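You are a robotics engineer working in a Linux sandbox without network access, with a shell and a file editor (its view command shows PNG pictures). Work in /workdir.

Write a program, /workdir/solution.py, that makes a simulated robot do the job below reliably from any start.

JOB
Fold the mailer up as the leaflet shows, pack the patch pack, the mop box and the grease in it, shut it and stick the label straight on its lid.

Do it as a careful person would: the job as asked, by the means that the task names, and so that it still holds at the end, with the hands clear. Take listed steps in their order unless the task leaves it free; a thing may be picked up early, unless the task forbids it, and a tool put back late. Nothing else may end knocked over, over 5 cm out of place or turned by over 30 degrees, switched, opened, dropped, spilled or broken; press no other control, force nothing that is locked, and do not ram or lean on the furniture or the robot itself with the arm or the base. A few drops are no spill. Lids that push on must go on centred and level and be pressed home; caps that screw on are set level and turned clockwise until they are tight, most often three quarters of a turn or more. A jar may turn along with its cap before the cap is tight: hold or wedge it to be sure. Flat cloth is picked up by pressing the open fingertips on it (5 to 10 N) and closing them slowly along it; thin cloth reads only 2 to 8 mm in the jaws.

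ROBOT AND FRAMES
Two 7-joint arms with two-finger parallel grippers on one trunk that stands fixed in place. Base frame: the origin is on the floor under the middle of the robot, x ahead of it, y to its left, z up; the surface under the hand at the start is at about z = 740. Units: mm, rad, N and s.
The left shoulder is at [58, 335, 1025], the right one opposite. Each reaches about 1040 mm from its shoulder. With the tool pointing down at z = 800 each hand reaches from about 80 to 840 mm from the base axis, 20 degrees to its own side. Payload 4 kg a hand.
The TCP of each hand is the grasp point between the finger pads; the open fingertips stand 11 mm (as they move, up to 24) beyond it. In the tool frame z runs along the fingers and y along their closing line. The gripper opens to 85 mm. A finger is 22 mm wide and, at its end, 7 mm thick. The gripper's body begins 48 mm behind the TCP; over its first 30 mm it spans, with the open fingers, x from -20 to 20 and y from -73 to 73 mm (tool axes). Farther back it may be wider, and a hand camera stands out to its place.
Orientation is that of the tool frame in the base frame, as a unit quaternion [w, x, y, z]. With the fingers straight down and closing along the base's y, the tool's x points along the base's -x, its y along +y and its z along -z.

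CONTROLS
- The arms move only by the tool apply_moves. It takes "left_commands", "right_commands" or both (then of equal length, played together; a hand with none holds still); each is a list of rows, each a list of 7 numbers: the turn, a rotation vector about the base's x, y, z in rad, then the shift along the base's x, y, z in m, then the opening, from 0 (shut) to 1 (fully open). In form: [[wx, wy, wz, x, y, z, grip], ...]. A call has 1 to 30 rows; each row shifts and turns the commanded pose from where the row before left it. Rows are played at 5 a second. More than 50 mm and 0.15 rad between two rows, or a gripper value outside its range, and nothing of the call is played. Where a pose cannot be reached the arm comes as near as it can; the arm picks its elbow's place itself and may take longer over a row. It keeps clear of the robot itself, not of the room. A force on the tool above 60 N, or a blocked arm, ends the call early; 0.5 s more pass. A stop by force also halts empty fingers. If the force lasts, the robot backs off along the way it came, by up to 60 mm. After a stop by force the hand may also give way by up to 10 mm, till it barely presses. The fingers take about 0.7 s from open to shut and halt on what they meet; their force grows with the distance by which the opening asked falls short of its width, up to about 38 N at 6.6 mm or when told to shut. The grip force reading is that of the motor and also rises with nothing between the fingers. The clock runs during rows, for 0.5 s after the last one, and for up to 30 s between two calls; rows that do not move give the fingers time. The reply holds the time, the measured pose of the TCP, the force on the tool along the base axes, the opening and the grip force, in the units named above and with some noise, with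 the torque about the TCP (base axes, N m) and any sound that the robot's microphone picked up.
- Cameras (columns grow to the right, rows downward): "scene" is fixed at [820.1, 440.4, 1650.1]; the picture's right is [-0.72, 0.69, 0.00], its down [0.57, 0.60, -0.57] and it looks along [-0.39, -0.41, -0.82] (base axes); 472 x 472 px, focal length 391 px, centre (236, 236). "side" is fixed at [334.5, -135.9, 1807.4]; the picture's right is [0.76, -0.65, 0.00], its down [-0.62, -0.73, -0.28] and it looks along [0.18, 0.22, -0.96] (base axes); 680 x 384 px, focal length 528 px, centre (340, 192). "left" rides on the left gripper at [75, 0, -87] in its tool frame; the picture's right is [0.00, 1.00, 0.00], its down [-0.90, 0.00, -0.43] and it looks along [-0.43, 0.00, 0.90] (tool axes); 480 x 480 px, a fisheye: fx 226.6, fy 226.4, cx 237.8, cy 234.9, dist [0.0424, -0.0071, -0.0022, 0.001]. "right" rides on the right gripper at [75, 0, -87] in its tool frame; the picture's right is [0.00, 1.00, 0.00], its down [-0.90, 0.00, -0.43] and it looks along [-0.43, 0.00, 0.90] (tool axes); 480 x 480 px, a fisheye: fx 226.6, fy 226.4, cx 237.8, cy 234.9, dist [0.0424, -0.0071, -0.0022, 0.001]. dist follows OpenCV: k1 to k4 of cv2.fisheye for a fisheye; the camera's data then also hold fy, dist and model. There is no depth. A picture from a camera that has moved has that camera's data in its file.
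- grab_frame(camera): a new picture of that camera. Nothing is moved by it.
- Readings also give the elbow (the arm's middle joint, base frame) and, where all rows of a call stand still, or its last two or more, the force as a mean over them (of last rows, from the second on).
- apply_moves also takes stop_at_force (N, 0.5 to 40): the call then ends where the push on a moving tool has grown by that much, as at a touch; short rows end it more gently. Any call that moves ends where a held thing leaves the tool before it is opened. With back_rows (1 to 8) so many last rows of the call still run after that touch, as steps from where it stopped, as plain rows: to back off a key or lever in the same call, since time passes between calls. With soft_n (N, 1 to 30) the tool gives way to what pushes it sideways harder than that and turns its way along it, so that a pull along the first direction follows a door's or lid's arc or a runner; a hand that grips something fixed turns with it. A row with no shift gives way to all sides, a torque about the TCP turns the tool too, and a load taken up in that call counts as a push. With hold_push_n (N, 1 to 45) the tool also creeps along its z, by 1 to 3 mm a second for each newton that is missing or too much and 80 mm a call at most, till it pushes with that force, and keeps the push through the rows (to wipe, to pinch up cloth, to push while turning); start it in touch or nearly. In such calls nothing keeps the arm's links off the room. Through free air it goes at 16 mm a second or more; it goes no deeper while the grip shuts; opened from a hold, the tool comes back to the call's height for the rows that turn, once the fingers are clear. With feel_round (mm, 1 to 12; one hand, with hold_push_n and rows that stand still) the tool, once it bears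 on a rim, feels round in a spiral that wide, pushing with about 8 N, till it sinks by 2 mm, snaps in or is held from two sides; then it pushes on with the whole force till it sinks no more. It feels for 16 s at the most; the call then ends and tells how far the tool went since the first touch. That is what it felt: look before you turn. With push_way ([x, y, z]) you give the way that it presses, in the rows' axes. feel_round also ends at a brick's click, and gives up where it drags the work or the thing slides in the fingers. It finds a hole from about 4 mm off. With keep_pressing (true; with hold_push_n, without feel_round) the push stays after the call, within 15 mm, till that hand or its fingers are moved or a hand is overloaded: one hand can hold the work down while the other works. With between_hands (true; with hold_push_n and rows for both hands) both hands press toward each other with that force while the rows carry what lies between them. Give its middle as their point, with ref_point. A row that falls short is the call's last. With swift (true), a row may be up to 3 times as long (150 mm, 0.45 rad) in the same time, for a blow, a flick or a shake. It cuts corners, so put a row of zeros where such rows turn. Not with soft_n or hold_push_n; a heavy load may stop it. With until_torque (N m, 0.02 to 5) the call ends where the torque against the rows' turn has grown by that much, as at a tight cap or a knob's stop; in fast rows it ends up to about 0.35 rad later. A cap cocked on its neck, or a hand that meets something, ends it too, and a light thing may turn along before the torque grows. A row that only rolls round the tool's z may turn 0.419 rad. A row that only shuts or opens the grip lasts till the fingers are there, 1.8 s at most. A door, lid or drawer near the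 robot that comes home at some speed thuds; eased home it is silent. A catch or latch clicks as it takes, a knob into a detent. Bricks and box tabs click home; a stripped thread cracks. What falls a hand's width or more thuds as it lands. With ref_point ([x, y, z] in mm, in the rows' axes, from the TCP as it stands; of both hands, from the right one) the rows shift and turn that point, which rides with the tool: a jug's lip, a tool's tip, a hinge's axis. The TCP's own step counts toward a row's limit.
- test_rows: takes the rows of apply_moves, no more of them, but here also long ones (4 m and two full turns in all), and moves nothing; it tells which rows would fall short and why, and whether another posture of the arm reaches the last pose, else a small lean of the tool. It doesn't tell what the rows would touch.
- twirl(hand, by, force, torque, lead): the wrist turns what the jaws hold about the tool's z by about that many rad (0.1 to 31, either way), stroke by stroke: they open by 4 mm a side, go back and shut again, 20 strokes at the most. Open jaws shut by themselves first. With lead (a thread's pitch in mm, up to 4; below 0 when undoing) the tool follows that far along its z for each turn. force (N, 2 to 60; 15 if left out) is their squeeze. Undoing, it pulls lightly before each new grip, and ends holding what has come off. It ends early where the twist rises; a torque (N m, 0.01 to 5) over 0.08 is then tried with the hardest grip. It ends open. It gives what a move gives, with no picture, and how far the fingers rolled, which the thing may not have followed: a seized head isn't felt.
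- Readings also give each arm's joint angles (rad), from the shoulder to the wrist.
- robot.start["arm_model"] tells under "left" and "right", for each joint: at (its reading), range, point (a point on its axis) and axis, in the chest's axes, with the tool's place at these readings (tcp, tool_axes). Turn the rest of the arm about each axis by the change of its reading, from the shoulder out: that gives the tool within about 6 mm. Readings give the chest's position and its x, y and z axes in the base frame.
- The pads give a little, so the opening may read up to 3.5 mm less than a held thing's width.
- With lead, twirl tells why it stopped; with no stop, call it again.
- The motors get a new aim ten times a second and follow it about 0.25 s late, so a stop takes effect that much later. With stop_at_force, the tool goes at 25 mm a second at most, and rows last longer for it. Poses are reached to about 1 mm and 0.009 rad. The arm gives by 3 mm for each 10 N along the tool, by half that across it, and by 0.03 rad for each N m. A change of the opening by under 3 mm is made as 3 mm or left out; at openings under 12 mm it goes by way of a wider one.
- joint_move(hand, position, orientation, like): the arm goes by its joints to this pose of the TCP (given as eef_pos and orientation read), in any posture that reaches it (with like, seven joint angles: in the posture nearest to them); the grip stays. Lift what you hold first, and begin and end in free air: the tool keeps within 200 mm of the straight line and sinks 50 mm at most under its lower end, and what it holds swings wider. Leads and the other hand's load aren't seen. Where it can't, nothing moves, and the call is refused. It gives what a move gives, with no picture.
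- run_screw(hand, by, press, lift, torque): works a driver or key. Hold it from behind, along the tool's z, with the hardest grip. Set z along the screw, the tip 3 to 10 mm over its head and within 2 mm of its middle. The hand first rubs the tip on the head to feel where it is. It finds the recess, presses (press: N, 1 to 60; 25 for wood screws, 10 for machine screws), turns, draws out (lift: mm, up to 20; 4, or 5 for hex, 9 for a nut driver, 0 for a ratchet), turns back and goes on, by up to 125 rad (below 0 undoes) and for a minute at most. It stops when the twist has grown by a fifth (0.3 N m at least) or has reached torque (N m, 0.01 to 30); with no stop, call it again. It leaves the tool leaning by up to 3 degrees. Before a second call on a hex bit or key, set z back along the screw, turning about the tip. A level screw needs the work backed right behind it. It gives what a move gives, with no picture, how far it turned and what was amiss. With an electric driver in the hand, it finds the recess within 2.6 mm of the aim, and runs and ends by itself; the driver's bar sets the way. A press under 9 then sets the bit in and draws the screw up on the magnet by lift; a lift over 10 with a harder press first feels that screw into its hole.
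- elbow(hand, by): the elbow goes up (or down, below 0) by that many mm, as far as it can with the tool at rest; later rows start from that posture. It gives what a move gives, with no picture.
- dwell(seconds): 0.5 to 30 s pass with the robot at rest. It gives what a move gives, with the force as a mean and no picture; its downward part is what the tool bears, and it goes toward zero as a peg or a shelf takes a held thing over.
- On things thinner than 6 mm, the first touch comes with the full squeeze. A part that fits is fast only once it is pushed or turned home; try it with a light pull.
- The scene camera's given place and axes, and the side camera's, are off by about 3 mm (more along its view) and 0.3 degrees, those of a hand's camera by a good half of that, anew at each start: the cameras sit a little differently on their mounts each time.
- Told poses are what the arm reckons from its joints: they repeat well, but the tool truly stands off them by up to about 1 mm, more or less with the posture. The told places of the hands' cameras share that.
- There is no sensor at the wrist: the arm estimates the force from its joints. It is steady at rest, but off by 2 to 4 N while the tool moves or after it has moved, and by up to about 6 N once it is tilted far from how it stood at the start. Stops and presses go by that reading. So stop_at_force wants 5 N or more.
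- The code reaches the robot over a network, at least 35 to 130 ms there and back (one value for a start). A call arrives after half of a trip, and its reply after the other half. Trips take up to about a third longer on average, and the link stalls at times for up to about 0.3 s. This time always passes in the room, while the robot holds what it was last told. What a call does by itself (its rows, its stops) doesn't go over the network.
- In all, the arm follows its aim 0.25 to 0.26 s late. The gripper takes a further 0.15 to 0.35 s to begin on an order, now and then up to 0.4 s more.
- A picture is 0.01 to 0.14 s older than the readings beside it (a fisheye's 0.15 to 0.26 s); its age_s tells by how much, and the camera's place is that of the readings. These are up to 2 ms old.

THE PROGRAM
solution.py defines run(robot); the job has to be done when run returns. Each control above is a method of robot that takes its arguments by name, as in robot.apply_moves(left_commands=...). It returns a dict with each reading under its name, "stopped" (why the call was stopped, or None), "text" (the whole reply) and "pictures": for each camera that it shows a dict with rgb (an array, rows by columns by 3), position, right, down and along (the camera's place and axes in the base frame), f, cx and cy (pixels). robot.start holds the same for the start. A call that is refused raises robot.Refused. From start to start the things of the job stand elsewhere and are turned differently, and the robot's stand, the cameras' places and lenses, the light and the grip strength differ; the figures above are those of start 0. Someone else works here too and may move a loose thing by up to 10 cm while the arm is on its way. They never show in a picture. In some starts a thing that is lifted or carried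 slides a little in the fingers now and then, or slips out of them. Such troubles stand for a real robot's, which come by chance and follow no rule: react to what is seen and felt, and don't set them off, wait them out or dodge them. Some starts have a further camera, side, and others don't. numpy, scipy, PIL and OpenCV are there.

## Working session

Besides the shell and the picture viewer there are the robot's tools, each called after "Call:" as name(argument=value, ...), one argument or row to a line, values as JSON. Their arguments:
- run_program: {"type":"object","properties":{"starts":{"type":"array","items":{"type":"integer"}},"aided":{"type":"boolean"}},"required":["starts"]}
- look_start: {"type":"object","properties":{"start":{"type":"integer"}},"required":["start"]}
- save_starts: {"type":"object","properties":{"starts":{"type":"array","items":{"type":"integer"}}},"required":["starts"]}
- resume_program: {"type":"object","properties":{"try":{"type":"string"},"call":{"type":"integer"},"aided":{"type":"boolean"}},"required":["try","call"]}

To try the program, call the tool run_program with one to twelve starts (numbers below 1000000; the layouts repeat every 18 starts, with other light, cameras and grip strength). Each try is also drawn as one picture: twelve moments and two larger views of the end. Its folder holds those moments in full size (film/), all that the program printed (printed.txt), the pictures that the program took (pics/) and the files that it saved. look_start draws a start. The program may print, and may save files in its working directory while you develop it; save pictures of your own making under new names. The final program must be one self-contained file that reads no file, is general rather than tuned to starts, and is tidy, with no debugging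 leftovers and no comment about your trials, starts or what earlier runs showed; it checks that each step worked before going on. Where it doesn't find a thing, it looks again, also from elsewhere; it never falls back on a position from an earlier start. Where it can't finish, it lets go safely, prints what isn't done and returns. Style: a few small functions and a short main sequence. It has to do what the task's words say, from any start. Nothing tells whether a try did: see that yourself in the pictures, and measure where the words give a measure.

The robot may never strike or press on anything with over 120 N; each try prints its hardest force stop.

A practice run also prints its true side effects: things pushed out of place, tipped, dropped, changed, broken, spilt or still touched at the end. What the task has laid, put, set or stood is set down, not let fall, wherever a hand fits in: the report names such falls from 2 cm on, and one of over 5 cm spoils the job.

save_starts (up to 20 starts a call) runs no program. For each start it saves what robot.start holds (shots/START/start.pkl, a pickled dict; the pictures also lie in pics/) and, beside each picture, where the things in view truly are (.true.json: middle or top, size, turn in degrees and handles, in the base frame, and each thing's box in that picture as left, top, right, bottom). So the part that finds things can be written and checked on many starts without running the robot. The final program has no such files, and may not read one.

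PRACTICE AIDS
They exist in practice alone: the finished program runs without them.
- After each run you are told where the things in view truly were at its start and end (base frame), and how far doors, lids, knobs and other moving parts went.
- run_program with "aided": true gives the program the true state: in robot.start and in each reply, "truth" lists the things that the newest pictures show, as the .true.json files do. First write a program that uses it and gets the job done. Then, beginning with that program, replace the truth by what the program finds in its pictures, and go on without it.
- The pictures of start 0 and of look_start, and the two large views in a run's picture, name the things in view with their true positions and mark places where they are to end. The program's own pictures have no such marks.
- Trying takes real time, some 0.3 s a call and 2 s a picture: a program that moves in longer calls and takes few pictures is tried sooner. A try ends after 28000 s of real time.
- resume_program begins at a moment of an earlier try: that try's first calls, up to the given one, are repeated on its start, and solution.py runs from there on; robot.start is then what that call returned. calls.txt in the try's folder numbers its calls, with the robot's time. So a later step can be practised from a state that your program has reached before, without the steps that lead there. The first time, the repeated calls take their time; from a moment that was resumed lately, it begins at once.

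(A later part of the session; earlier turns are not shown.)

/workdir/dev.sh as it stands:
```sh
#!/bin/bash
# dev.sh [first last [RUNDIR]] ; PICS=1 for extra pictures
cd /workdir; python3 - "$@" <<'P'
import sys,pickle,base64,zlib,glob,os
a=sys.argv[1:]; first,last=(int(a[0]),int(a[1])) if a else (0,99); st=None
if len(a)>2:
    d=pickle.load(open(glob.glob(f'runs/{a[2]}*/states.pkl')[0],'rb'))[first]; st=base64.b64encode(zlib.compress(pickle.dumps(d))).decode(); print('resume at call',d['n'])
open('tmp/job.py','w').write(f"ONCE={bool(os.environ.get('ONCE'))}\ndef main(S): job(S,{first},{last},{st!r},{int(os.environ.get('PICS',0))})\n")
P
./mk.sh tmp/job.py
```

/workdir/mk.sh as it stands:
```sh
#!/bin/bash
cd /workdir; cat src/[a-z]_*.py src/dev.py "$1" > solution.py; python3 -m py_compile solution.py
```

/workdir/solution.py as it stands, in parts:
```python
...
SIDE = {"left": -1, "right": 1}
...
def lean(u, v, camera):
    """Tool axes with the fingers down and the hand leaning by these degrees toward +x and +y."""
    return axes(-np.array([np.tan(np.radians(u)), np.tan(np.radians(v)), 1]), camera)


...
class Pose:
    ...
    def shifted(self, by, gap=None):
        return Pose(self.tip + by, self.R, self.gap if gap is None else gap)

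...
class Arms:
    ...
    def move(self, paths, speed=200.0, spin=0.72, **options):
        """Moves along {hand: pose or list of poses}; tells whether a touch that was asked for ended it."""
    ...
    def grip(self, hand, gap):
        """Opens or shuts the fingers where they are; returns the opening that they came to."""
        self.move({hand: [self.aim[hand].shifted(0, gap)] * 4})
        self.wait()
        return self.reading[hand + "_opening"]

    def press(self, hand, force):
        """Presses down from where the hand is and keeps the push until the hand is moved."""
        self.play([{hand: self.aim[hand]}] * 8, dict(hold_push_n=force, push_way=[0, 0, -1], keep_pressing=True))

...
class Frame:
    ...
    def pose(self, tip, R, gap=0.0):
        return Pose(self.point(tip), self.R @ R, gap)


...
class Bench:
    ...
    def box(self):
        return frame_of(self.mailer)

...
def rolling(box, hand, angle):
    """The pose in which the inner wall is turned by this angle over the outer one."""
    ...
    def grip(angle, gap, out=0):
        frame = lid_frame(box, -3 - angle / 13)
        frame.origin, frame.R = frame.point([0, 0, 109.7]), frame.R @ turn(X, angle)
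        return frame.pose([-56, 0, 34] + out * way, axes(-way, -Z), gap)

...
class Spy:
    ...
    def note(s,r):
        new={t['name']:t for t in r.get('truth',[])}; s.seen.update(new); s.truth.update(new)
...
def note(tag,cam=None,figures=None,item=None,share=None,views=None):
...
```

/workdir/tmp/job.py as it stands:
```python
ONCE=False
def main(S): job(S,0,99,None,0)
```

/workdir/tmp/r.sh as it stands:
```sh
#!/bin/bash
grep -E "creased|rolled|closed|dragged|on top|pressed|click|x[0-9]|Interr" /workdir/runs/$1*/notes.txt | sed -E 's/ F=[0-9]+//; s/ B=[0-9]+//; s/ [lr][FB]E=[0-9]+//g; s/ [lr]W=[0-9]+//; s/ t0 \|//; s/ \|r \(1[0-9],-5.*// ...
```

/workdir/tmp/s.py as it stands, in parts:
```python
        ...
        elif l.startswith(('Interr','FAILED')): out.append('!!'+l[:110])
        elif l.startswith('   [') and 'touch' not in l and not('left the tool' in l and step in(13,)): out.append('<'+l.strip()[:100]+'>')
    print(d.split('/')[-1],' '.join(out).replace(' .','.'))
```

Call:
run_program(
  starts=[42,43,44,45,46,47],
  aided=true,
)

```text
start 42: the program ran to its end; ended at 922 s after 438 calls; force stops 0; side effects: none; picture: runs/055_start42/film.png
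truly, at the start (base frame, mm): mailer middle [508.0, 17.0, 741.0], turned 73.0 degrees; patch pack middle [397.0, 326.0, 749.0], turned -86.0 degrees; mailer inside top [504.0, 19.0, 743.0], turned 73.0 degrees; mop box middle [546.0, 376.0, 748.0], turned 170.0 degrees; grease middle [370.0, -291.0, 750.0], turned -125.0 degrees; label middle [479.0, -291.0, 816.0], turned -91.0 degrees; label feeder middle [532.0, -292.0, 777.0], turned -91.0 degrees; mailer left front ear middle [552.0, -122.0, 741.0], turned to -0.0 degrees (shut 90.0, open 0.0); mailer left wall top middle [460.0, -135.0, 741.0], turned to 0.0 degrees (shut 90.0, open 0.0); mailer left inner wall middle [451.0, -166.0, 741.0], turned to 0.0 degrees (shut 90.0, open 0.0); mailer left outer wall middle [470.0, -104.0, 741.0], turned to -0.0 degrees (shut 90.0, open 0.0); mailer right back ear middle [464.0, 157.0, 741.0], turned to 0.0 degrees (shut 90.0, open 0.0); mailer right inner wall middle [565.0, 200.0, 741.0], turned to 0.0 degrees (shut 90.0, open 0.0); mailer right wall top middle [556.0, 170.0, 741.0], turned to 0.0 degrees (shut 90.0, open 0.0); mailer left back ear middle [392.0, -72.0, 741.0], turned to 0.0 degrees (shut 90.0, open 0.0); mailer right outer wall middle [546.0, 139.0, 741.0], turned to -0.0 degrees (shut 90.0, open 0.0)
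truly, at the end (base frame, mm): mailer middle [545.0, 54.0, 741.0], turned -90.0 degrees; patch pack middle [552.0, 105.0, 752.0], turned 176.0 degrees; mailer inside top [549.0, 54.0, 743.0], turned -90.0 degrees; mop box middle [549.0, -2.0, 751.0], turned 5.0 degrees; grease middle [547.0, 49.0, 753.0], turned 0.0 degrees; label middle [546.0, 28.0, 799.0], turned -91.0 degrees; mailer left wall top middle [545.0, 149.0, 799.0], turned to 92.2 degrees (shut 90.0, open 0.0); label feeder middle [532.0, -292.0, 777.0], turned -91.0 degrees; mailer left front ear middle [513.0, 149.0, 769.0], turned to 89.5 degrees (shut 90.0, open 0.0); mailer left lid wing middle [546.0, 141.0, 776.0], turned to 89.9 degrees (shut 90.0, open 0.0); mailer left outer wall middle [545.0, 152.0, 771.0], turned to 89.5 degrees (shut 90.0, open 0.0); mailer left inner wall middle [545.0, 145.0, 771.0], turned to 87.0 degrees (shut 90.0, open 0.0); mailer left back ear middle [576.0, 149.0, 769.0], turned to 89.5 degrees (shut 90.0, open 0.0); mailer lid middle [545.0, 54.0, 797.0], turned to 91.5 degrees (shut 90.0, open 0.0); mailer right wall top middle [544.0, -41.0, 799.0], turned to 91.8 degrees (shut 90.0, open 0.0); mailer front wall middle [488.0, 54.0, 770.0], turned to 89.4 degrees (shut 90.0, open 0.0)
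truly, parts that move: mailer left front ear turns from 90 (shut) to 0 (open) degrees: -0 at the start, -2 to 152.5 on the way, 89.5 at the end; mailer left wall top turns from 90 (shut) to 0 (open) degrees: 0 at the start, -0.1 to 94.4 on the way, 92.2 at the end; mailer left inner wall turns from 90 (shut) to 0 (open) degrees: 0 at the start, 0 to 109.5 on the way, 87 at the end; mailer left outer wall turns from 90 (shut) to 0 (open) degrees: -0 at the start, -0 to 90.4 on the way, 89.5 at the end; mailer right back ear turns from 90 (shut) to 0 (open) degrees: 0 at the start, -27 to 150.2 on the way, 89.5 at the end; mailer right inner wall turns from 90 (shut) to 0 (open) degrees: 0 at the start, 0 to 98 on the way, 87.5 at the end; mailer right wall top turns from 90 (shut) to 0 (open) degrees: 0 at the start, -0.4 to 99.4 on the way, 91.8 at the end; mailer left back ear turns from 90 (shut) to 0 (open) degrees: 0 at the start, -27 to 149.2 on the way, 89.5 at the end
ALL DONE

start 43: the program ran to its end; ended at 1027 s after 477 calls; force stops 0; side effects: none; picture: runs/055_start43/film.png
truly, at the start (base frame, mm): mailer middle [494.0, 89.0, 741.0], turned -95.0 degrees; patch pack middle [748.0, 287.0, 749.0], turned -80.0 degrees; mailer inside top [498.0, 89.0, 743.0], turned -95.0 degrees; mop box middle [573.0, 363.0, 748.0], turned -7.0 degrees; grease middle [495.0, -216.0, 750.0], turned -25.0 degrees; label middle [557.0, -344.0, 816.0], turned -99.0 degrees; mailer right inner wall middle [478.0, -102.0, 741.0], turned to 0.0 degrees (shut 90.0, open 0.0); mailer right wall top middle [481.0, -70.0, 741.0], turned to 0.0 degrees (shut 90.0, open 0.0); mailer right back ear middle [568.0, -37.0, 741.0], turned to 0.0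 degrees (shut 90.0, open 0.0); mailer right outer wall middle [484.0, -38.0, 741.0], turned to -0.0 degrees (shut 90.0, open 0.0); mailer right lid wing middle [655.0, -33.0, 741.0], turned to 0.0 degrees (shut 90.0, open 0.0); mailer right front ear middle [400.0, -24.0, 741.0], turned to -0.0 degrees (shut 90.0, open 0.0); label feeder middle [610.0, -352.0, 777.0], turned -99.0 degrees; mailer left inner wall middle [509.0, 280.0, 741.0], turned to 0.0 degrees (shut 90.0, open 0.0); mailer left wall top middle [507.0, 248.0, 741.0], turned to 0.0 degrees (shut 90.0, open 0.0); mailer back wall middle [579.0, 82.0, 741.0], turned to -0.0 degrees (shut 90.0, open 0.0)
truly, at the end (base frame, mm): mailer middle [544.0, 50.0, 741.0], turned -90.0 degrees; patch pack middle [547.0, 102.0, 752.0], turned 179.0 degrees; mailer inside top [548.0, 50.0, 743.0], turned -90.0 degrees; mop box middle [545.0, -7.0, 751.0], turned -179.0 degrees; grease middle [549.0, 45.0, 753.0], turned -180.0 degrees; label middle [545.0, 24.0, 799.0], turned -91.0 degrees; mailer left wall top middle [544.0, 145.0, 799.0], turned to 92.3 degrees (shut 90.0, open 0.0); mailer left front ear middle [512.0, 145.0, 769.0], turned to 89.5 degrees (shut 90.0, open 0.0); mailer left outer wall middle [544.0, 148.0, 771.0], turned to 89.5 degrees (shut 90.0, open 0.0); mailer left lid wing middle [545.0, 136.0, 776.0], turned to 91.5 degrees (shut 90.0, open 0.0); mailer left inner wall middle [544.0, 141.0, 771.0], turned to 86.9 degrees (shut 90.0, open 0.0); mailer left back ear middle [575.0, 145.0, 769.0], turned to 89.5 degrees (shut 90.0, open 0.0); label feeder middle [610.0, -352.0, 777.0], turned -99.0 degrees; mailer lid middle [544.0, 50.0, 797.0], turned to 91.5 degrees (shut 90.0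, open 0.0); mailer right wall top middle [543.0, -46.0, 799.0], turned to 92.2 degrees (shut 90.0, open 0.0); mailer front wall middle [487.0, 50.0, 770.0], turned to 89.3 degrees (shut 90.0, open 0.0)
truly, parts that move: mailer right inner wall turns from 90 (shut) to 0 (open) degrees: 0 at the start, 0 to 109.6 on the way, 87.1 at the end; mailer right wall top turns from 90 (shut) to 0 (open) degrees: 0 at the start, -0.4 to 99.7 on the way, 92.2 at the end; mailer right back ear turns from 90 (shut) to 0 (open) degrees: 0 at the start, -27.8 to 149.7 on the way, 89.5 at the end; mailer right outer wall turns from 90 (shut) to 0 (open) degrees: -0 at the start, -0 to 90.4 on the way, 89.5 at the end; mailer right lid wing turns from 90 (shut) to 0 (open) degrees: 0 at the start, 0 to 158.2 on the way, 90.3 at the end; mailer right front ear turns from 90 (shut) to 0 (open) degrees: -0 at the start, -1.7 to 151 on the way, 89.5 at the end; mailer left inner wall turns from 90 (shut) to 0 (open) degrees: 0 at the start, 0 to 108.6 on the way, 86.9 at the end; mailer left wall top turns from 90 (shut) to 0 (open) degrees: 0 at the start, 0 to 94.6 on the way, 92.3 at the end
ALL DONE

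start 44: the program ran to its end; ended at 1014 s after 466 calls; force stops 0; side effects: none; picture: runs/055_start44/film.png
truly, at the start (base frame, mm): mailer middle [438.0, -82.0, 741.0], turned -77.0 degrees; patch pack middle [589.0, 193.0, 749.0], turned -118.0 degrees; mailer inside top [442.0, -81.0, 743.0], turned -77.0 degrees; mop box middle [450.0, 252.0, 748.0], turned 36.0 degrees; grease middle [409.0, -413.0, 750.0], turned 108.0 degrees; label middle [515.0, -357.0, 816.0], turned -72.0 degrees; mailer left lid wing middle [580.0, 61.0, 741.0], turned to 0.0 degrees (shut 90.0, open 0.0); mailer left back ear middle [494.0, 53.0, 741.0], turned to 0.0 degrees (shut 90.0, open 0.0); mailer left wall top middle [403.0, 74.0, 741.0], turned to 0.0 degrees (shut 90.0, open 0.0); mailer left outer wall middle [410.0, 42.0, 741.0], turned to -0.0 degrees (shut 90.0, open 0.0); mailer left inner wall middle [396.0, 105.0, 741.0], turned to 0.0 degrees (shut 90.0, open 0.0); label feeder middle [565.0, -340.0, 777.0], turned -72.0 degrees; mailer lid middle [603.0, -45.0, 741.0], turned to -0.0 degrees (shut 90.0, open 0.0); mailer back wall middle [522.0, -63.0, 741.0], turned to -0.0 degrees (shut 90.0, open 0.0); mailer tuck flap middle [682.0, -27.0, 741.0], turned to -0.0 degrees (shut 90.0, open 0.0); mailer left front ear middle [330.0, 16.0, 741.0], turned to -0.0 degrees (shut 90.0, open 0.0)
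truly, at the end (base frame, mm): mailer middle [545.0, 14.0, 741.0], turned -90.0 degrees; patch pack middle [553.0, 67.0, 752.0], turned -2.0 degrees; mailer inside top [549.0, 14.0, 743.0], turned -90.0 degrees; mop box middle [550.0, -43.0, 751.0], turned -176.0 degrees; grease middle [551.0, 9.0, 753.0], turned -180.0 degrees; label middle [546.0, -11.0, 799.0], turned -90.0 degrees; mailer left wall top middle [546.0, 109.0, 799.0], turned to 91.8 degrees (shut 90.0, open 0.0); label feeder middle [565.0, -340.0, 777.0], turned -72.0 degrees; mailer right wall top middle [545.0, -81.0, 799.0], turned to 93.1 degrees (shut 90.0, open 0.0); mailer left front ear middle [514.0, 109.0, 769.0], turned to 89.5 degrees (shut 90.0, open 0.0); mailer left outer wall middle [546.0, 113.0, 771.0], turned to 89.5 degrees (shut 90.0, open 0.0); mailer left lid wing middle [546.0, 101.0, 776.0], turned to 90.3 degrees (shut 90.0, open 0.0); mailer left inner wall middle [546.0, 105.0, 771.0], turned to 87.5 degrees (shut 90.0, open 0.0); mailer left back ear middle [577.0, 109.0, 769.0], turned to 89.5 degrees (shut 90.0, open 0.0); mailer right front ear middle [513.0, -81.0, 769.0], turned to 89.5 degrees (shut 90.0, open 0.0); mailer right outer wall middle [545.0, -85.0, 771.0], turned to 89.5 degrees (shut 90.0, open 0.0)
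truly, parts that move: mailer left lid wing turns from 90 (shut) to 0 (open) degrees: 0 at the start, -11 to 157.8 on the way, 90.3 at the end; mailer left back ear turns from 90 (shut) to 0 (open) degrees: 0 at the start, -25.9 to 149.7 on the way, 89.5 at the end; mailer left wall top turns from 90 (shut) to 0 (open) degrees: 0 at the start, 0 to 93.9 on the way, 91.8 at the end; mailer left outer wall turns from 90 (shut) to 0 (open) degrees: -0 at the start, -0 to 90.4 on the way, 89.5 at the end; mailer left inner wall turns from 90 (shut) to 0 (open) degrees: 0 at the start, 0 to 102.3 on the way, 87.5 at the end; mailer lid turns from 90 (shut) to 0 (open) degrees: -0 at the start, -6.4 to 91.5 on the way, 91.5 at the end; mailer back wall turns from 90 (shut) to 0 (open) degrees: -0 at the start, -0 to 147.1 on the way, 90.9 at the end; mailer tuck flap turns from 90 (shut) to 0 (open) degrees: -0 at the start, -0 to 122.8 on the way, 88 at the end
ALL DONE

start 45: the program ran to its end; ended at 964 s after 464 calls; force stops 0; side effects: none; picture: runs/055_start45/film.png
truly, at the start (base frame, mm): mailer middle [416.0, -9.0, 741.0], turned -94.0 degrees; patch pack middle [390.0, 305.0, 749.0], turned -128.0 degrees; mailer inside top [420.0, -9.0, 743.0], turned -94.0 degrees; mop box middle [498.0, 259.0, 748.0], turned 5.0 degrees; grease middle [549.0, -260.0, 750.0], turned 65.0 degrees; label middle [421.0, -470.0, 816.0], turned -54.0 degrees; mailer right inner wall middle [404.0, -200.0, 741.0], turned to 0.0 degrees (shut 90.0, open 0.0); mailer left back ear middle [507.0, 105.0, 741.0], turned to 0.0 degrees (shut 90.0, open 0.0); mailer right wall top middle [406.0, -168.0, 741.0], turned to 0.0 degrees (shut 90.0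, open 0.0); label feeder middle [464.0, -439.0, 777.0], turned -54.0 degrees; mailer right back ear middle [492.0, -134.0, 741.0], turned to 0.0 degrees (shut 90.0, open 0.0); mailer left wall top middle [426.0, 151.0, 741.0], turned to 0.0 degrees (shut 90.0, open 0.0); mailer left inner wall middle [428.0, 182.0, 741.0], turned to 0.0 degrees (shut 90.0, open 0.0); mailer right outer wall middle [408.0, -136.0, 741.0], turned to -0.0 degrees (shut 90.0, open 0.0); mailer left lid wing middle [593.0, 88.0, 741.0], turned to 0.0 degrees (shut 90.0, open 0.0); mailer left outer wall middle [424.0, 118.0, 741.0], turned to -0.0 degrees (shut 90.0, open 0.0)
truly, at the end (base frame, mm): mailer middle [545.0, 1.0, 741.0], turned -90.0 degrees; patch pack middle [551.0, 55.0, 752.0], turned 177.0 degrees; mailer inside top [549.0, 1.0, 743.0], turned -90.0 degrees; mop box middle [548.0, -55.0, 751.0], turned -177.0 degrees; grease middle [548.0, -4.0, 753.0], turned -178.0 degrees; label middle [544.0, -25.0, 799.0], turned -90.0 degrees; mailer left wall top middle [546.0, 96.0, 799.0], turned to 92.2 degrees (shut 90.0, open 0.0); mailer right wall top middle [545.0, -94.0, 799.0], turned to 92.5 degrees (shut 90.0, open 0.0); mailer left front ear middle [514.0, 96.0, 769.0], turned to 89.5 degrees (shut 90.0, open 0.0); mailer right front ear middle [513.0, -94.0, 769.0], turned to 89.5 degrees (shut 90.0, open 0.0); mailer left outer wall middle [546.0, 99.0, 771.0], turned to 89.5 degrees (shut 90.0, open 0.0); mailer right outer wall middle [545.0, -98.0, 771.0], turned to 89.5 degrees (shut 90.0, open 0.0); mailer left lid wing middle [546.0, 87.0, 776.0], turned to 91.3 degrees (shut 90.0, open 0.0); mailer right lid wing middle [545.0, -86.0, 776.0], turned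 to 89.9 degrees (shut 90.0, open 0.0); mailer left inner wall middle [546.0, 92.0, 771.0], turned to 87.1 degrees (shut 90.0, open 0.0); mailer right inner wall middle [545.0, -91.0, 771.0], turned to 86.8 degrees (shut 90.0, open 0.0)
truly, parts that move: mailer right inner wall turns from 90 (shut) to 0 (open) degrees: 0 at the start, 0 to 106.8 on the way, 86.8 at the end; mailer left back ear turns from 90 (shut) to 0 (open) degrees: 0 at the start, -27.8 to 151.8 on the way, 89.5 at the end; mailer right wall top turns from 90 (shut) to 0 (open) degrees: 0 at the start, -0.4 to 98.9 on the way, 92.5 at the end; mailer right back ear turns from 90 (shut) to 0 (open) degrees: 0 at the start, -27.8 to 149.1 on the way, 89.5 at the end; mailer left wall top turns from 90 (shut) to 0 (open) degrees: 0 at the start, 0 to 96.2 on the way, 92.2 at the end; mailer left inner wall turns from 90 (shut) to 0 (open) degrees: 0 at the start, 0 to 106.6 on the way, 87.1 at the end; mailer right outer wall turns from 90 (shut) to 0 (open) degrees: -0 at the start, -0 to 90.4 on the way, 89.5 at the end; mailer left lid wing turns from 90 (shut) to 0 (open) degrees: 0 at the start, -12.7 to 159.2 on the way, 91.3 at the end
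ALL DONE

start 46: the program ran to its end; ended at 716 s after 333 calls; force stops 0; side effects: none; picture: runs/055_start46/film.png
truly, at the start (base frame, mm): mailer middle [463.0, -57.0, 741.0], turned -107.0 degrees; patch pack middle [542.0, 264.0, 749.0], turned -107.0 degrees; mailer inside top [467.0, -58.0, 743.0], turned -107.0 degrees; mop box middle [635.0, 199.0, 748.0], turned -121.0 degrees; grease middle [433.0, -342.0, 750.0], turned -15.0 degrees; label middle [543.0, -288.0, 816.0], turned -106.0 degrees; label feeder middle [594.0, -303.0, 777.0], turned -106.0 degrees; mailer right back ear middle [508.0, -196.0, 741.0], turned to 0.0 degrees (shut 90.0, open 0.0); mailer right outer wall middle [425.0, -179.0, 741.0], turned to -0.0 degrees (shut 90.0, open 0.0); mailer right wall top middle [416.0, -209.0, 741.0], turned to 0.0 degrees (shut 90.0, open 0.0); mailer left inner wall middle [520.0, 126.0, 741.0], turned to 0.0 degrees (shut 90.0, open 0.0); mailer right lid wing middle [594.0, -210.0, 741.0], turned to 0.0 degrees (shut 90.0, open 0.0); mailer right inner wall middle [407.0, -240.0, 741.0], turned to 0.0 degrees (shut 90.0, open 0.0); mailer left wall top middle [510.0, 96.0, 741.0], turned to 0.0 degrees (shut 90.0, open 0.0); mailer left outer wall middle [501.0, 65.0, 741.0], turned to -0.0 degrees (shut 90.0, open 0.0); mailer back wall middle [545.0, -82.0, 741.0], turned to -0.0 degrees (shut 90.0, open 0.0)
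truly, at the end (base frame, mm): mailer middle [555.0, 51.0, 741.0], turned -90.0 degrees; patch pack middle [633.0, 324.0, 749.0], turned 180.0 degrees; mailer inside top [559.0, 51.0, 743.0], turned -90.0 degrees; mop box middle [747.0, 320.0, 748.0], turned -180.0 degrees; grease middle [433.0, -342.0, 750.0], turned -15.0 degrees; label middle [543.0, -288.0, 816.0], turned -106.0 degrees; mailer left lid wing middle [623.0, 159.0, 855.0], turned to 9.8 degrees (shut 90.0, open 0.0); mailer left inner wall middle [555.0, 158.0, 802.0], turned to 69.0 degrees (shut 90.0, open 0.0); mailer left wall top middle [555.0, 185.0, 790.0], turned to 42.2 degrees (shut 90.0, open 0.0); mailer tuck flap middle [637.0, 51.0, 933.0], turned to 0.1 degrees (shut 90.0, open 0.0); mailer left front ear middle [518.0, 147.0, 774.0], turned to 87.0 degrees (shut 90.0, open 0.0); label feeder middle [594.0, -303.0, 777.0], turned -106.0 degrees; mailer left outer wall middle [555.0, 168.0, 764.0], turned to 51.3 degrees (shut 90.0, open 0.0); mailer left back ear middle [591.0, 148.0, 772.0], turned to 84.2 degrees (shut 90.0, open 0.0); mailer right lid wing middle [627.0, -57.0, 854.0], turned to 0.1 degrees (shut 90.0, open 0.0); mailer lid middle [627.0, 51.0, 853.0], turned to -0.1 degrees (shut 90.0, open 0.0)
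truly, parts that move: mailer right back ear turns from 90 (shut) to 0 (open) degrees: 0 at the start, -25.5 to 150.6 on the way, 85.7 at the end; mailer right outer wall turns from 90 (shut) to 0 (open) degrees: -0 at the start, -0 to 8.5 on the way, 0.5 at the end; mailer right wall top turns from 90 (shut) to 0 (open) degrees: 0 at the start, -0.4 to 0.1 on the way, 0 at the end; mailer left inner wall turns from 90 (shut) to 0 (open) degrees: 0 at the start, 0 to 115.8 on the way, 69 at the end; mailer right lid wing turns from 90 (shut) to 0 (open) degrees: 0 at the start, 0 to 0.2 on the way, 0.1 at the end; mailer right inner wall turns from 90 (shut) to 0 (open) degrees: 0 at the start, 0 to 0.4 on the way, 0.3 at the end; mailer left wall top turns from 90 (shut) to 0 (open) degrees: 0 at the start, 0 to 84.2 on the way, 42.2 at the end; mailer left outer wall turns from 90 (shut) to 0 (open) degrees: -0 at the start, -0 to 90.4 on the way, 51.3 at the end
Interrupted: stopped in row 11 (left hand): the held thing left the tool; the commanded pose is now the measured one
FAILED 5 roll the left wall it was not seen to work

start 47: the program ran to its end; ended at 897 s after 439 calls; force stops 0; side effects: none; picture: runs/055_start47/film.png
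truly, at the start (base frame, mm): mailer middle [521.0, 54.0, 741.0], turned -86.0 degrees; patch pack middle [576.0, 365.0, 749.0], turned -75.0 degrees; mailer inside top [525.0, 55.0, 743.0], turned -86.0 degrees; mop box middle [473.0, 408.0, 748.0], turned 77.0 degrees; grease middle [593.0, -319.0, 750.0], turned -99.0 degrees; label middle [660.0, -305.0, 816.0], turned -69.0 degrees; mailer left inner wall middle [509.0, 246.0, 741.0], turned to 0.0 degrees (shut 90.0, open 0.0); mailer left wall top middle [511.0, 214.0, 741.0], turned to 0.0 degrees (shut 90.0, open 0.0); mailer left outer wall middle [513.0, 182.0, 741.0], turned to -0.0 degrees (shut 90.0, open 0.0); mailer left front ear middle [429.0, 168.0, 741.0], turned to -0.0 degrees (shut 90.0, open 0.0); mailer left back ear middle [597.0, 179.0, 741.0], turned to 0.0 degrees (shut 90.0, open 0.0); mailer right front ear middle [445.0, -71.0, 741.0], turned to -0.0 degrees (shut 90.0, open 0.0); mailer right inner wall middle [533.0, -137.0, 741.0], turned to 0.0 degrees (shut 90.0, open 0.0); mailer right wall top middle [531.0, -105.0, 741.0], turned to 0.0 degrees (shut 90.0, open 0.0); mailer right outer wall middle [529.0, -73.0, 741.0], turned to -0.0 degrees (shut 90.0, open 0.0); pitted paddle middle [565.0, 525.0, 778.0], turned -90.0 degrees
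truly, at the end (base frame, mm): mailer middle [545.0, 65.0, 741.0], turned -90.0 degrees; patch pack middle [549.0, 117.0, 752.0], turned 178.0 degrees; mailer inside top [549.0, 65.0, 743.0], turned -90.0 degrees; mop box middle [549.0, 9.0, 751.0], turned 4.0 degrees; grease middle [548.0, 60.0, 753.0], turned 1.0 degrees; label middle [546.0, 39.0, 799.0], turned -90.0 degrees; mailer left wall top middle [545.0, 160.0, 800.0], turned to 84.9 degrees (shut 90.0, open 0.0); mailer left front ear middle [513.0, 160.0, 769.0], turned to 89.5 degrees (shut 90.0, open 0.0); mailer left lid wing middle [546.0, 152.0, 776.0], turned to 89.1 degrees (shut 90.0, open 0.0); mailer left outer wall middle [545.0, 163.0, 771.0], turned to 89.5 degrees (shut 90.0, open 0.0); mailer left inner wall middle [545.0, 156.0, 772.0], turned to 94.4 degrees (shut 90.0, open 0.0); mailer left back ear middle [576.0, 160.0, 769.0], turned to 89.5 degrees (shut 90.0, open 0.0); mailer lid middle [546.0, 65.0, 797.0], turned to 91.5 degrees (shut 90.0, open 0.0); mailer front wall middle [488.0, 65.0, 770.0], turned to 89.4 degrees (shut 90.0, open 0.0); mailer tuck flap middle [491.0, 65.0, 769.0], turned to 88.0 degrees (shut 90.0, open 0.0); mailer right wall top middle [545.0, -30.0, 799.0], turned to 92.3 degrees (shut 90.0, open 0.0)
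truly, parts that move: mailer left inner wall turns from 90 (shut) to 0 (open) degrees: 0 at the start, 0 to 106.7 on the way, 94.4 at the end; mailer left wall top turns from 90 (shut) to 0 (open) degrees: 0 at the start, 0 to 85.5 on the way, 84.9 at the end; mailer left outer wall turns from 90 (shut) to 0 (open) degrees: -0 at the start, -0 to 90.4 on the way, 89.5 at the end; mailer left front ear turns from 90 (shut) to 0 (open) degrees: -0 at the start, -0.2 to 152.6 on the way, 89.5 at the end; mailer left back ear turns from 90 (shut) to 0 (open) degrees: 0 at the start, -21.2 to 148.6 on the way, 89.5 at the end; mailer right front ear turns from 90 (shut) to 0 (open) degrees: -0 at the start, -0.1 to 152.7 on the way, 89.5 at the end; mailer right inner wall turns from 90 (shut) to 0 (open) degrees: 0 at the start, 0 to 109.5 on the way, 86.9 at the end; mailer right wall top turns from 90 (shut) to 0 (open) degrees: 0 at the start, -0.4 to 99.3 on the way, 92.3 at the end
ALL DONE
```

```bash
cd /workdir; python3 tmp/s.py 055
```

```text
055_start42 |0 o... |1 <[66] stopped in row 2 (left hand): the held thing left the tool; the commanded pose is now the measu>. |2 <[88] stopped in row 3 (right hand): the held thing left the tool; the commanded pose is now the meas> <[97] stopped in row 2 (right hand): the held thing left the tool; the commanded pose is now the meas>. |3. |4. |5 cc r. |6 cc <[186] stopped in row 11 (right hand): the held thing left the tool; the commanded pose is now the me> r. |7 o sd(-1,1,0). p |8 o sd(1,-0,0). p |9 o sd(2,1,0). p |10. |11. |12. |13. felt9.7 |14 |15 <[395] stopped in row 1 (right hand): the held thing left the tool; the commanded pose is now the mea>. q1.00 label (546,27) -91 true(-1.1,-0.1,0.6) -0 t2
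055_start43 |0 o. o.. |1 <[82] stopped in row 2 (left hand): the held thing left the tool; the commanded pose is now the measu>. |2 <[104] stopped in row 2 (right hand): the held thing left the tool; the commanded pose is now the mea> <[113] stopped in row 2 (right hand): the held thing left the tool; the commanded pose is now the mea>. |3. |4. |5 r r r cc r. |6 r cc r. |7 o sd(2,2,0). p |8 o sd(4,1,0). p |9 o sd(-0,1,0). p |10. |11. |12. |13. felt9.9 |14 |15. q0.99 label (546,25) -91 true(0.8,-1.4,1.1) 0 t2
055_start44 |0 o. o.. |1 <[82] stopped in row 2 (left hand): the held thing left the tool; the commanded pose is now the measu>. |2 <[104] stopped in row 3 (right hand): the held thing left the tool; the commanded pose is now the mea> <[113] stopped in row 2 (right hand): the held thing left the tool; the commanded pose is now the mea>. |3. |4. |5 <[176] stopped in row 8 (left hand): the held thing left the tool; the commanded pose is now the meas> r cc r. |6 r cc r. |7 o sd(-1,1,0). p |8 o sd(1,1,0). p(-0.5,5.3,11.1)-3 |9 o sd(-1,1,0). p |10. |11. |12. |13. felt9.5 |14 |15 <[439] stopped in row 1 (right hand): the held thing left the tool; the commanded pose is now the mea>. q1.00 label (546,-12) -90 true(-0.6,-0.2,0.5) 0 t2
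055_start45 |0 o. o.. |1 <[82] stopped in row 2 (left hand): the held thing left the tool; the commanded pose is now the measu>. |2 <[104] stopped in row 3 (right hand): the held thing left the tool; the commanded pose is now the mea> <[113] stopped in row 2 (right hand): the held thing left the tool; the commanded pose is now the mea>. |3. |4. |5 r cc r. |6 r cc r. |7 o sd(-2,-0,0). p(0.1,-13.5,12.2)-2 |8 o sd(2,0,0). p |9 o sd(1,0,0). p |10. |11. |12. |13. felt9.5 |14 |15. q1.00 label (544,-25) -90 true(0.2,-0.0,0.6) -0 t2
055_start46 |0 o. o <[54] stopped in row 11 (left hand): the held thing left the tool; the commanded pose is now the meas> !!Interrupted: stopped in row 11 (left hand): the held thing left the tool; the commanded pose is now the measur. o.. |1 <[105] stopped in row 5 (right hand): the held thing left the tool; the commanded pose is now the mea> <[108] stopped in row 2 (left hand): the held thing left the tool; the commanded pose is now the meas> <[116] stopped in row 3 (left hand): the held thing left the tool; the commanded pose is now the meas>. |2 <[131] stopped in row 2 (right hand): the held thing left the tool; the commanded pose is now the mea> <[140] stopped in row 2 (right hand): the held thing left the tool; the commanded pose is now the mea>. |3. |4. |5 <[203] stopped in row 5 (left hand): the held thing left the tool; the commanded pose is now the meas> r <[210] stopped in row 10 (left hand): the held thing left the tool; the commanded pose is now the mea> r r r. <[250] stopped in row 12 (left hand): the held thing left the tool; the commanded pose is now the mea> r r r r. <[295] stopped in row 14 (left hand): the held thing left the tool; the commanded pose is now the mea> <[297] stopped in row 12 (left hand): the held thing left the tool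; the commanded pose is now the mea> r r r r. !!FAILED it was not seen to work
055_start47 |0. |1 <[33] stopped in row 2 (left hand): the held thing left the tool; the commanded pose is now the measu> <[41] stopped in row 3 (left hand): the held thing left the tool; the commanded pose is now the measu>. |2 <[56] stopped in row 3 (right hand): the held thing left the tool; the commanded pose is now the meas> <[65] stopped in row 2 (right hand): the held thing left the tool; the commanded pose is now the meas>. |3. |4. |5 <[127] stopped in row 14 (left hand): the held thing left the tool; the commanded pose is now the mea> <[129] stopped in row 12 (left hand): the held thing left the tool; the commanded pose is now the mea> r r r r cc. |6 r cc r. |7 o sd(1,-0,0). p |8 o sd(1,-0,0). p |9 o o sd(1,1,0). p |10. |11. |12. |13. felt9.7 |14 |15. q1.00 label (546,40) -90 true(0.5,-0.5,0.5) -0 t2
```

```bash
cd /workdir && sed -i "s/elif l.startswith('   \[') and 'touch' not in l and not('left the tool' in l and step in(13,))/elif l.startswith('   [') and 'touch' not in l and 'left the tool' not in l/" tmp/s.py; for s in 46 47 43; do echo "-- $s"; sed -n '/=== 5/,/=== 6/p' runs/055_start$s/notes.txt | grep -v -e locate -e carried | sed -E 's/ F=[0-9]+//; s/ B=[0-9]+//; s/ r[FB]E=[0-9]+//g; s/ [lr]W=[0-9]+//; s/ t0 \|//; s/ \|r \(1[0-9],-5[^d]*/ |r /; s/: the held thing.*/ LEFT/' | cut -c1-170 | head -32; done
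```

```text
-- 46
=== 5 roll the left wall from call 191 t=451
[194] wall gripped: M(1.1,-1.0,1.9) 0 lFE=87 lBE=84 |r d(0,0,0) f(-1,-0,2) g2.8
[199] raised:  |l (-83,-26,65) d(-0,-1,2) f(-4,-1,0) g45.6 |r d(0,2,6) f(2,-3,13) g3.1
[201] creased: M(1.9,2.0,0.9) -1 lFE=89 lBE=89 lO=88 lT=84 lI=59 |l (-94,-19,51) d(1,1,4) f(-0,-1,5) g17.1 |r d(0,2,6) f(1,-3,13) g3.1
[202] rolled:  |l (-91,-11,20) d(1,-1,0) f(1,-1,-4) g17.6 |r d(-0,2,6) f(-1,-1,11) g3.1
   [203] stopped in row 5 (left hand) LEFT
[204] closed:  |l (-96,-10,9) d(-0,-0,-1) f(1,-1,-2) g9.2 |r d(-0,0,0) f(-2,-2,2) g2.8
[206] dragged: M(-0.1,2.0,1.9) 0 lFE=90 lBE=90 lO=90 lT=70 lI=110 |l (-96,-10,9) d(-0,0,-1) f(1,-1,-2) g9.2 |r d(-0,0,0) f(-2,-2,2) g3.1
   [210] stopped in row 10 (left hand) LEFT
[211] closed:  |l (-96,-10,9) d(-0,-0,-0) f(1,0,-3) g10.1 |r d(-0,0,0) f(-2,-2,2) g2.8
[213] dragged: M(-0.1,2.0,1.9) 0 lFE=90 lBE=90 lO=90 lT=70 lI=110 |l (-96,-10,9) d(-0,-0,-0) f(0,0,-3) g9.2 |r d(0,0,0) f(-1,-2,1) g2.8
[217] closed:  |l (-96,-10,9) d(-0,0,-0) f(-0,0,-0) g9.5 |r d(-0,0,-0) f(-1,-1,2) g2.8
[219] dragged: M(-1.1,2.0,1.9) 0 lFE=90 lBE=90 lO=90 lT=71 lI=109 |l (-96,-10,9) d(-0,0,-0) f(-1,-0,-1) g9.2 |r d(0,0,-0) f(-1,-1,2) g2.8
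[223] closed:  |l (-96,-10,9) d(0,0,-0) f(-1,0,-2) g9.5 |r d(0,0,-0) f(-1,-1,2) g2.8
[225] dragged: M(-0.1,2.0,1.9) 0 lFE=90 lBE=90 lO=90 lT=70 lI=110 |l (-95,-10,9) d(0,0,-0) f(-1,0,-2) g9.2 |r d(0,0,0) f(-1,-1,2) g2.8
[226] on top:  |l (-96,4,71) d(-1,-0,-0) f(-0,1,-2) g0.0 |r d(0,0,0) f(-1,-1,3) g2.8
[228] pressed:  |l (-89,5,64) d(6,1,-7) f(2,-11,41) g0.0 |r d(-0,0,-0) f(-2,1,0) g3.1
[243] wall gripped: M(1.1,-1.0,1.9) 0 lFE=87 lO=51 lI=66 |r d(-0,0,0) f(-1,-1,1) g2.8
[246] raised:  |l (-81,-23,56) d(-0,-0,0) f(-2,-0,-4) g50.7 |r d(-1,0,5) f(1,-4,11) g2.8
[248] creased: M(0.9,-0.0,0.9) 0 lFE=89 lBE=89 lO=88 lT=62 lI=85 |l (-95,-18,51) d(-0,2,5) f(-3,-1,4) g17.1 |r d(-1,0,5) f(-1,-2,11) g2.8
[249] rolled:  |l (-91,-10,20) d(2,0,1) f(2,-0,-3) g17.1 |r d(-1,1,5) f(-1,-1,11) g2.8
   [250] stopped in row 12 (left hand) LEFT
[251] closed:  |l (-95,-10,10) d(0,0,0) f(0,1,-2) g9.2 |r d(0,-0,-0) f(-2,-2,3) g2.8
[253] dragged: M(-0.1,0.0,1.9) 0 lFE=90 lBE=90 lO=90 lT=65 lI=115 |l (-95,-10,10) d(0,0,0) f(-0,1,1) g9.2 |r d(0,-0,-0) f(-2,-2,2) g3.1
[257] closed:  |l (-95,-10,10) d(1,0,0) f(0,1,-0) g9.5 |r d(0,-0,-0) f(-1,-2,2) g3.1
[259] dragged: M(-0.1,0.0,1.9) 0 lFE=90 lBE=90 lO=90 lT=68 lI=112 |l (-95,-10,9) d(1,0,-0) f(-0,1,1) g9.2 |r d(0,-0,-0) f(-1,-2,2) g3.1
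[263] closed:  |l (-96,-10,8) d(-0,0,-1) f(1,1,-1) g9.2 |r d(-0,0,0) f(-2,-1,1) g3.1
[265] dragged: M(-0.1,0.0,1.9) 0 lFE=90 lBE=90 lO=90 lT=69 lI=111 |l (-96,-10,8) d(-0,0,-1) f(1,1,-1) g9.2 |r d(-0,0,0) f(-3,-1,1) g3.1
[269] closed:  |l (-95,-10,8) d(0,-0,-1) f(0,-1,-0) g9.2 |r d(0,-0,0) f(-2,-1,0) g3.1
[271] dragged: M(-0.1,0.0,1.9) 0 lFE=90 lBE=90 lO=90 lT=69 lI=111 |l (-95,-10,8) d(1,-0,-2) f(0,-0,-1) g9.2 |r d(0,-0,0) f(-2,-1,0) g3.1
[272] on top:  |l (-96,4,70) d(-1,-0,-1) f(-0,1,-1) g0.0 |r d(0,-0,-0) f(-1,-1,1) g2.8
[274] pressed:  |l (-90,4,64) d(5,0,-7) f(2,-9,40) g0.0 |r d(0,0,-0) f(-2,1,1) g3.1
-- 47
=== 5 roll the left wall from call 116 t=286
[119] wall gripped: M(1.2,1.0,2.1) 0 lFE=88 lBE=85 |r d(-1,0,-0) f(-3,2,1) g3.0
[124] raised:  |l (-82,-25,64) d(0,-0,2) f(-1,-1,3) g45.6 |r d(-0,2,6) f(-1,2,9) g3.0
[126] creased: M(3.0,2.0,1.1) -1 lFE=90 lBE=90 lO=90 lT=80 lI=56 |l (-92,-20,52) d(3,0,6) f(2,1,10) g17.1 |r d(-0,2,5) f(-1,1,8) g3.0
   [127] stopped in row 14 (left hand) LEFT
[128] rolled:  |l (-91,-10,20) d(1,0,1) f(2,-2,3) g17.1 |r d(-0,0,0) f(-3,3,-0) g3.0
   [129] stopped in row 12 (left hand) LEFT
[130] closed:  |l (-95,-10,10) d(0,0,0) f(-2,-0,2) g9.1 |r d(-0,0,-0) f(-2,2,-1) g3.0
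[132] dragged: M(1.0,2.0,2.1) 0 lFE=90 lBE=90 lO=90 lT=74 lI=106 |l (-95,-10,10) d(1,0,0) f(-2,1,4) g9.1 |r d(-0,0,-0) f(-2,2,-1) g3.0
[136] closed:  |l (-95,-10,10) d(1,-0,0) f(-1,1,2) g10.3 |r d(-0,0,-0) f(-2,2,-0) g2.7
[138] dragged: M(1.0,2.0,2.1) 0 lFE=90 lBE=90 lO=90 lT=74 lI=106 |l (-95,-10,10) d(0,0,0) f(-1,1,2) g9.1 |r d(-0,0,-0) f(-1,1,-1) g3.0
[142] closed:  |l (-95,-10,9) d(1,0,-0) f(-1,2,1) g10.3 |r d(-0,0,-0) f(-1,2,-0) g2.7
[144] dragged: M(0.0,2.0,2.1) 0 lFE=90 lBE=90 lO=90 lT=74 lI=106 |l (-95,-10,9) d(0,0,-0) f(-1,1,1) g9.1 |r d(-0,0,-0) f(-1,1,-0) g2.7
[148] closed:  |l (-95,-10,9) d(1,0,-1) f(-0,1,2) g10.3 |r d(-0,0,-0) f(-1,1,-1) g2.7
[150] dragged: M(0.0,2.0,2.1) 0 lFE=90 lBE=90 lO=90 lT=74 lI=107 |l (-95,-10,9) d(1,0,-1) f(-1,1,2) g9.1 |r d(0,0,-0) f(-1,1,-1) g2.7
[151] on top:  |l (-95,4,70) d(-0,-0,-1) f(-1,0,0) g0.0 |r d(0,0,-0) f(-2,1,-2) g3.0
   [152] heard: click, click
[152] pressed:  |l (-93,4,65) d(2,0,-6) f(-2,-8,32) g0.0 |r d(0,0,-0) f(-2,4,-3) g2.7
=== 6 roll the right wall from call 164 t=372
-- 43
=== 5 roll the left wall from call 164 t=395
[167] wall gripped: M(0.8,-0.0,1.7) 0 lFE=90 lBE=85 |r d(1,0,0) f(-2,-0,2) g3.2
[172] raised:  |l (-82,-26,63) d(1,-1,1) f(0,-1,3) g45.6 |r d(1,4,6) f(1,2,10) g3.2
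[174] creased: M(3.0,5.0,1.7) -1 lFE=90 lBE=90 lO=90 lT=95 lI=23 |l (-93,-20,54) d(1,-0,7) f(1,-1,13) g17.6 |r d(1,4,6) f(1,2,10) g3.2
[175] rolled:  |l (-90,-12,20) d(3,-2,0) f(3,-2,2) g24.0 |r d(-1,3,6) f(-2,2,11) g2.9
[176] closed:  |l (-95,-10,18) d(1,0,8) f(1,-4,17) g13.6 |r d(-1,3,6) f(-3,3,10) g3.2
[178] dragged: M(0.0,4.0,1.7) -1 lFE=90 lBE=90 lO=90 lT=72 lI=108 |l (-96,-9,17) d(-1,1,7) f(-0,-4,16) g9.6 |r d(-1,3,6) f(-3,3,10) g2.9
[182] closed:  |l (-96,-10,10) d(-0,-0,0) f(-1,2,3) g10.4 |r d(-0,3,5) f(-2,2,11) g2.9
[184] dragged: M(0.0,3.0,1.7) 0 lFE=90 lBE=90 lO=90 lT=78 lI=102 |l (-96,-11,9) d(-1,-1,-0) f(-3,2,2) g9.1 |r d(-0,3,5) f(-1,1,10) g2.9
[188] closed:  |l (-96,-10,9) d(-0,-0,-1) f(0,0,2) g10.4 |r d(0,3,5) f(-1,1,10) g2.9
[190] dragged: M(0.0,3.0,1.7) 0 lFE=90 lBE=90 lO=90 lT=80 lI=101 |l (-96,-10,9) d(-1,-0,-1) f(-2,-0,0) g9.1 |r d(0,3,5) f(-1,1,10) g2.9
   [191] heard: click, click
[194] closed:  |l (-96,-11,9) d(-0,-1,-0) f(-1,1,3) g10.4 |r d(0,3,5) f(-1,1,10) g2.9
[195] on top:  |l (-95,4,70) d(1,-0,-1) f(-0,1,2) g0.0 |r d(0,2,5) f(-0,1,9) g2.9
[196] pressed:  |l (-93,5,64) d(2,1,-7) f(1,-10,32) g0.0 |r d(0,2,5) f(-1,3,8) g2.9
=== 6 roll the right wall from call 208 t=478
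```

```bash
cd /workdir && cat > tmp/x1.py <<'P'

def rub_tabs_in(arms, box, hand): pass
def press_tabs(arms, box, hand):
    def astride(w, gap): return box.pose([SIDE[hand] * 95, 18, w], lean(0, -44, Y), gap)
    arms.move({hand: [rolling(box, hand, 180).shifted(0, gap=15), astride(32, 15)]}, speed=60)
    note('x0', hand)
    arms.grip(hand, 0)
    note('x1', hand)
    arms.grip(hand, 10.5)
    note('x2', hand)
    for w in (26,22,18):
        arms.move({hand: astride(w, 10.5)}, speed=20)
        note(f'x{w}', hand)
    arms.press(hand, 30)
    note('pressed', hand)
    arms.move({hand: [arms.aim[hand].shifted(12 * Z)] + [arms.aim[hand].shifted(12 * Z, gap=24)] * 3 + [astride(110, 24)]})
    note('x9', hand)
P
PICS=1 ONCE=1 ./dev.sh 5 6 055_start46; cat tmp/x1.py >> solution.py
```

```text
resume at call 191
```

Call:
resume_program(
  try="055_start46",
  call=191,
  aided=true,
)

```text
start 46: the program ran to its end; ended at 584 s after 75 calls; force stops 0; side effects: none; picture: runs/056_start46/film.png
truly, at the start (base frame, mm): mailer middle [463.0, -57.0, 741.0], turned -107.0 degrees; patch pack middle [542.0, 264.0, 749.0], turned -107.0 degrees; mailer inside top [467.0, -58.0, 743.0], turned -107.0 degrees; mop box middle [635.0, 199.0, 748.0], turned -121.0 degrees; grease middle [433.0, -342.0, 750.0], turned -15.0 degrees; label middle [543.0, -288.0, 816.0], turned -106.0 degrees; label feeder middle [594.0, -303.0, 777.0], turned -106.0 degrees; mailer right back ear middle [508.0, -196.0, 741.0], turned to 0.0 degrees (shut 90.0, open 0.0); mailer right outer wall middle [425.0, -179.0, 741.0], turned to -0.0 degrees (shut 90.0, open 0.0); mailer right wall top middle [416.0, -209.0, 741.0], turned to 0.0 degrees (shut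 90.0, open 0.0); mailer left inner wall middle [520.0, 126.0, 741.0], turned to 0.0 degrees (shut 90.0, open 0.0); mailer right lid wing middle [594.0, -210.0, 741.0], turned to 0.0 degrees (shut 90.0, open 0.0); mailer right inner wall middle [407.0, -240.0, 741.0], turned to 0.0 degrees (shut 90.0, open 0.0); mailer left wall top middle [510.0, 96.0, 741.0], turned to 0.0 degrees (shut 90.0, open 0.0); mailer left outer wall middle [501.0, 65.0, 741.0], turned to -0.0 degrees (shut 90.0, open 0.0); mailer back wall middle [545.0, -82.0, 741.0], turned to -0.0 degrees (shut 90.0, open 0.0)
truly, at the end (base frame, mm): mailer middle [555.0, 52.0, 741.0], turned -90.0 degrees; patch pack middle [633.0, 324.0, 749.0], turned 180.0 degrees; mailer inside top [559.0, 52.0, 743.0], turned -90.0 degrees; mop box middle [747.0, 320.0, 748.0], turned -180.0 degrees; grease middle [433.0, -342.0, 750.0], turned -15.0 degrees; label middle [543.0, -288.0, 816.0], turned -106.0 degrees; mailer right lid wing middle [615.0, -57.0, 855.0], turned to 0.1 degrees (shut 90.0, open 0.0); mailer right wall top middle [555.0, -44.0, 801.0], turned to 69.9 degrees (shut 90.0, open 0.0); mailer right outer wall middle [555.0, -47.0, 771.0], turned to 89.6 degrees (shut 90.0, open 0.0); mailer right inner wall middle [555.0, -39.0, 773.0], turned to 106.5 degrees (shut 90.0, open 0.0); mailer right front ear middle [522.0, -43.0, 770.0], turned to 89.5 degrees (shut 90.0, open 0.0); mailer left lid wing middle [611.0, 160.0, 855.0], turned to 10.0 degrees (shut 90.0, open 0.0); mailer right back ear middle [588.0, -44.0, 770.0], turned to 89.5 degrees (shut 90.0, open 0.0); mailer left wall top middle [555.0, 147.0, 799.0], turned to 91.1 degrees (shut 90.0, open 0.0); mailer tuck flap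 middle [616.0, 52.0, 935.0], turned to 0.1 degrees (shut 90.0, open 0.0); mailer lid middle [615.0, 52.0, 854.0], turned to 0.5 degrees (shut 90.0, open 0.0)
truly, parts that move: mailer right back ear turns from 90 (shut) to 0 (open) degrees: 0 at the start, -25.5 to 150.6 on the way, 89.5 at the end; mailer right outer wall turns from 90 (shut) to 0 (open) degrees: -0 at the start, -0 to 90.4 on the way, 89.6 at the end; mailer right wall top turns from 90 (shut) to 0 (open) degrees: 0 at the start, -0.4 to 91.5 on the way, 69.9 at the end; mailer left inner wall turns from 90 (shut) to 0 (open) degrees: 0 at the start, 0 to 110.2 on the way, 88.1 at the end; mailer right lid wing turns from 90 (shut) to 0 (open) degrees: 0 at the start, 0 to 0.2 on the way, 0.1 at the end; mailer right inner wall turns from 90 (shut) to 0 (open) degrees: 0 at the start, 0 to 111 on the way, 106.5 at the end; mailer left wall top turns from 90 (shut) to 0 (open) degrees: 0 at the start, 0 to 92.5 on the way, 91.1 at the end; mailer left outer wall turns from 90 (shut) to 0 (open) degrees: -0 at the start, -0 to 90.4 on the way, 89.5 at the end
ALL DONE
```

```bash
cd /workdir && tmp/r.sh 056
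```

```text
[203] creased: M(1.9,2.0,0.9) -1 lO=89 lT=92 lI=29 |l (-93,-20,53) d(1,0,7) f(-1,-2,10) g17.1
[205] rolled: M(0.9,2.0,1.9) -1 lO=90 lT=70 lI=109 |l (-91,-11,19) d(2,-1,-0) f(1,0,-4) g18.5
[207] x0: M(-0.1,2.0,0.9) 0 lO=90 lT=70 lI=109 |l (-95,19,33) d(0,1,1) f(-1,-0,-3) g15.1
[209] x1: M(-0.1,2.0,1.9) 0 lO=90 lT=70 lI=110 |l (-95,18,32) d(-0,-0,0) f(-4,-0,-3) g9.2
[211] x2: M(-0.1,2.0,0.9) 0 lO=90 lT=72 lI=107 |l (-95,17,32) d(0,-1,0) f(-3,1,-3) g10.4
[213] x26: M(-0.1,2.0,0.9) 0 lO=90 lT=73 lI=106 |l (-95,17,26) d(0,-1,-0) f(-2,1,-2) g10.4
[215] x22: M(-0.1,2.0,0.9) 0 lO=90 lT=74 lI=105 |l (-95,17,22) d(0,-1,0) f(-1,1,-2) g10.4
[217] x18: M(-0.1,2.0,0.9) 0 lO=90 lT=75 lI=104 |l (-95,17,18) d(0,-1,0) f(-1,1,-2) g10.4
   [218] heard: click, click
[219] pressed: M(-0.1,2.0,0.9) 0 lO=90 lT=92 lI=88 |l (-94,17,15) d(1,-1,-3) f(-6,-10,31) g11.2
[221] x9: M(-0.1,2.0,1.9) 0 lO=90 lT=91 lI=88 |l (-94,17,88) d(1,-1,-22) f(-1,1,-4) g24.4
[241] creased: M(-0.1,3.0,0.9) 1 lO=90 lT=91 lI=88 rO=87 rT=92 rI=30 |r (96,-19,52) d(1,1,6) f(2,-4,13) g19.9
[243] rolled: M(1.9,3.0,1.9) 1 t1 | lO=90 lT=91 lI=88 rO=89 rT=84 rI=82 |r (90,-11,20) d(-2,-1,1) f(-2,-3,1) g22.4
[246] x0: M(1.9,2.0,1.9) 0 lO=90 lT=91 lI=88 rO=89 rT=71 rI=102 |r (95,18,31) d(0,-0,-1) f(2,-1,1) g15.1
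[248] x1: M(0.9,2.0,1.9) 1 lO=90 lT=91 lI=88 rO=90 rT=69 rI=111 |r (95,18,32) d(0,0,0) f(4,-1,2) g9.2
[250] x2: M(0.9,3.0,1.9) 0 t1 | lO=90 lT=91 lI=88 rO=90 rT=70 rI=108 |r (95,18,32) d(0,-0,-0) f(2,-0,0) g10.9
[252] x26: M(0.9,2.0,0.9) 1 lO=90 lT=91 lI=88 rO=90 rT=70 rI=107 |r (95,18,29) d(-0,0,3) f(2,-1,5) g11.5
[254] x22: M(0.9,2.0,0.9) 1 lO=90 lT=91 lI=88 rO=90 rT=70 rI=107 |r (95,19,25) d(-0,1,3) f(2,-1,6) g12.0
[256] x18: M(0.9,2.0,0.9) 1 lO=90 lT=91 lI=88 rO=90 rT=70 rI=107 |r (95,19,22) d(-0,1,4) f(1,-1,7) g12.0
[258] pressed: M(0.9,2.0,1.9) 1 lO=90 lT=91 lI=88 rO=90 rT=70 rI=107 |r (94,18,18) d(-1,0,0) f(5,-7,29) g12.0
[260] x9: M(1.9,3.0,1.9) 0 lT=91 lI=88 rO=90 rT=70 rI=107 |r (95,18,95) d(-0,-0,-15) f(1,-0,1) g24.1
```

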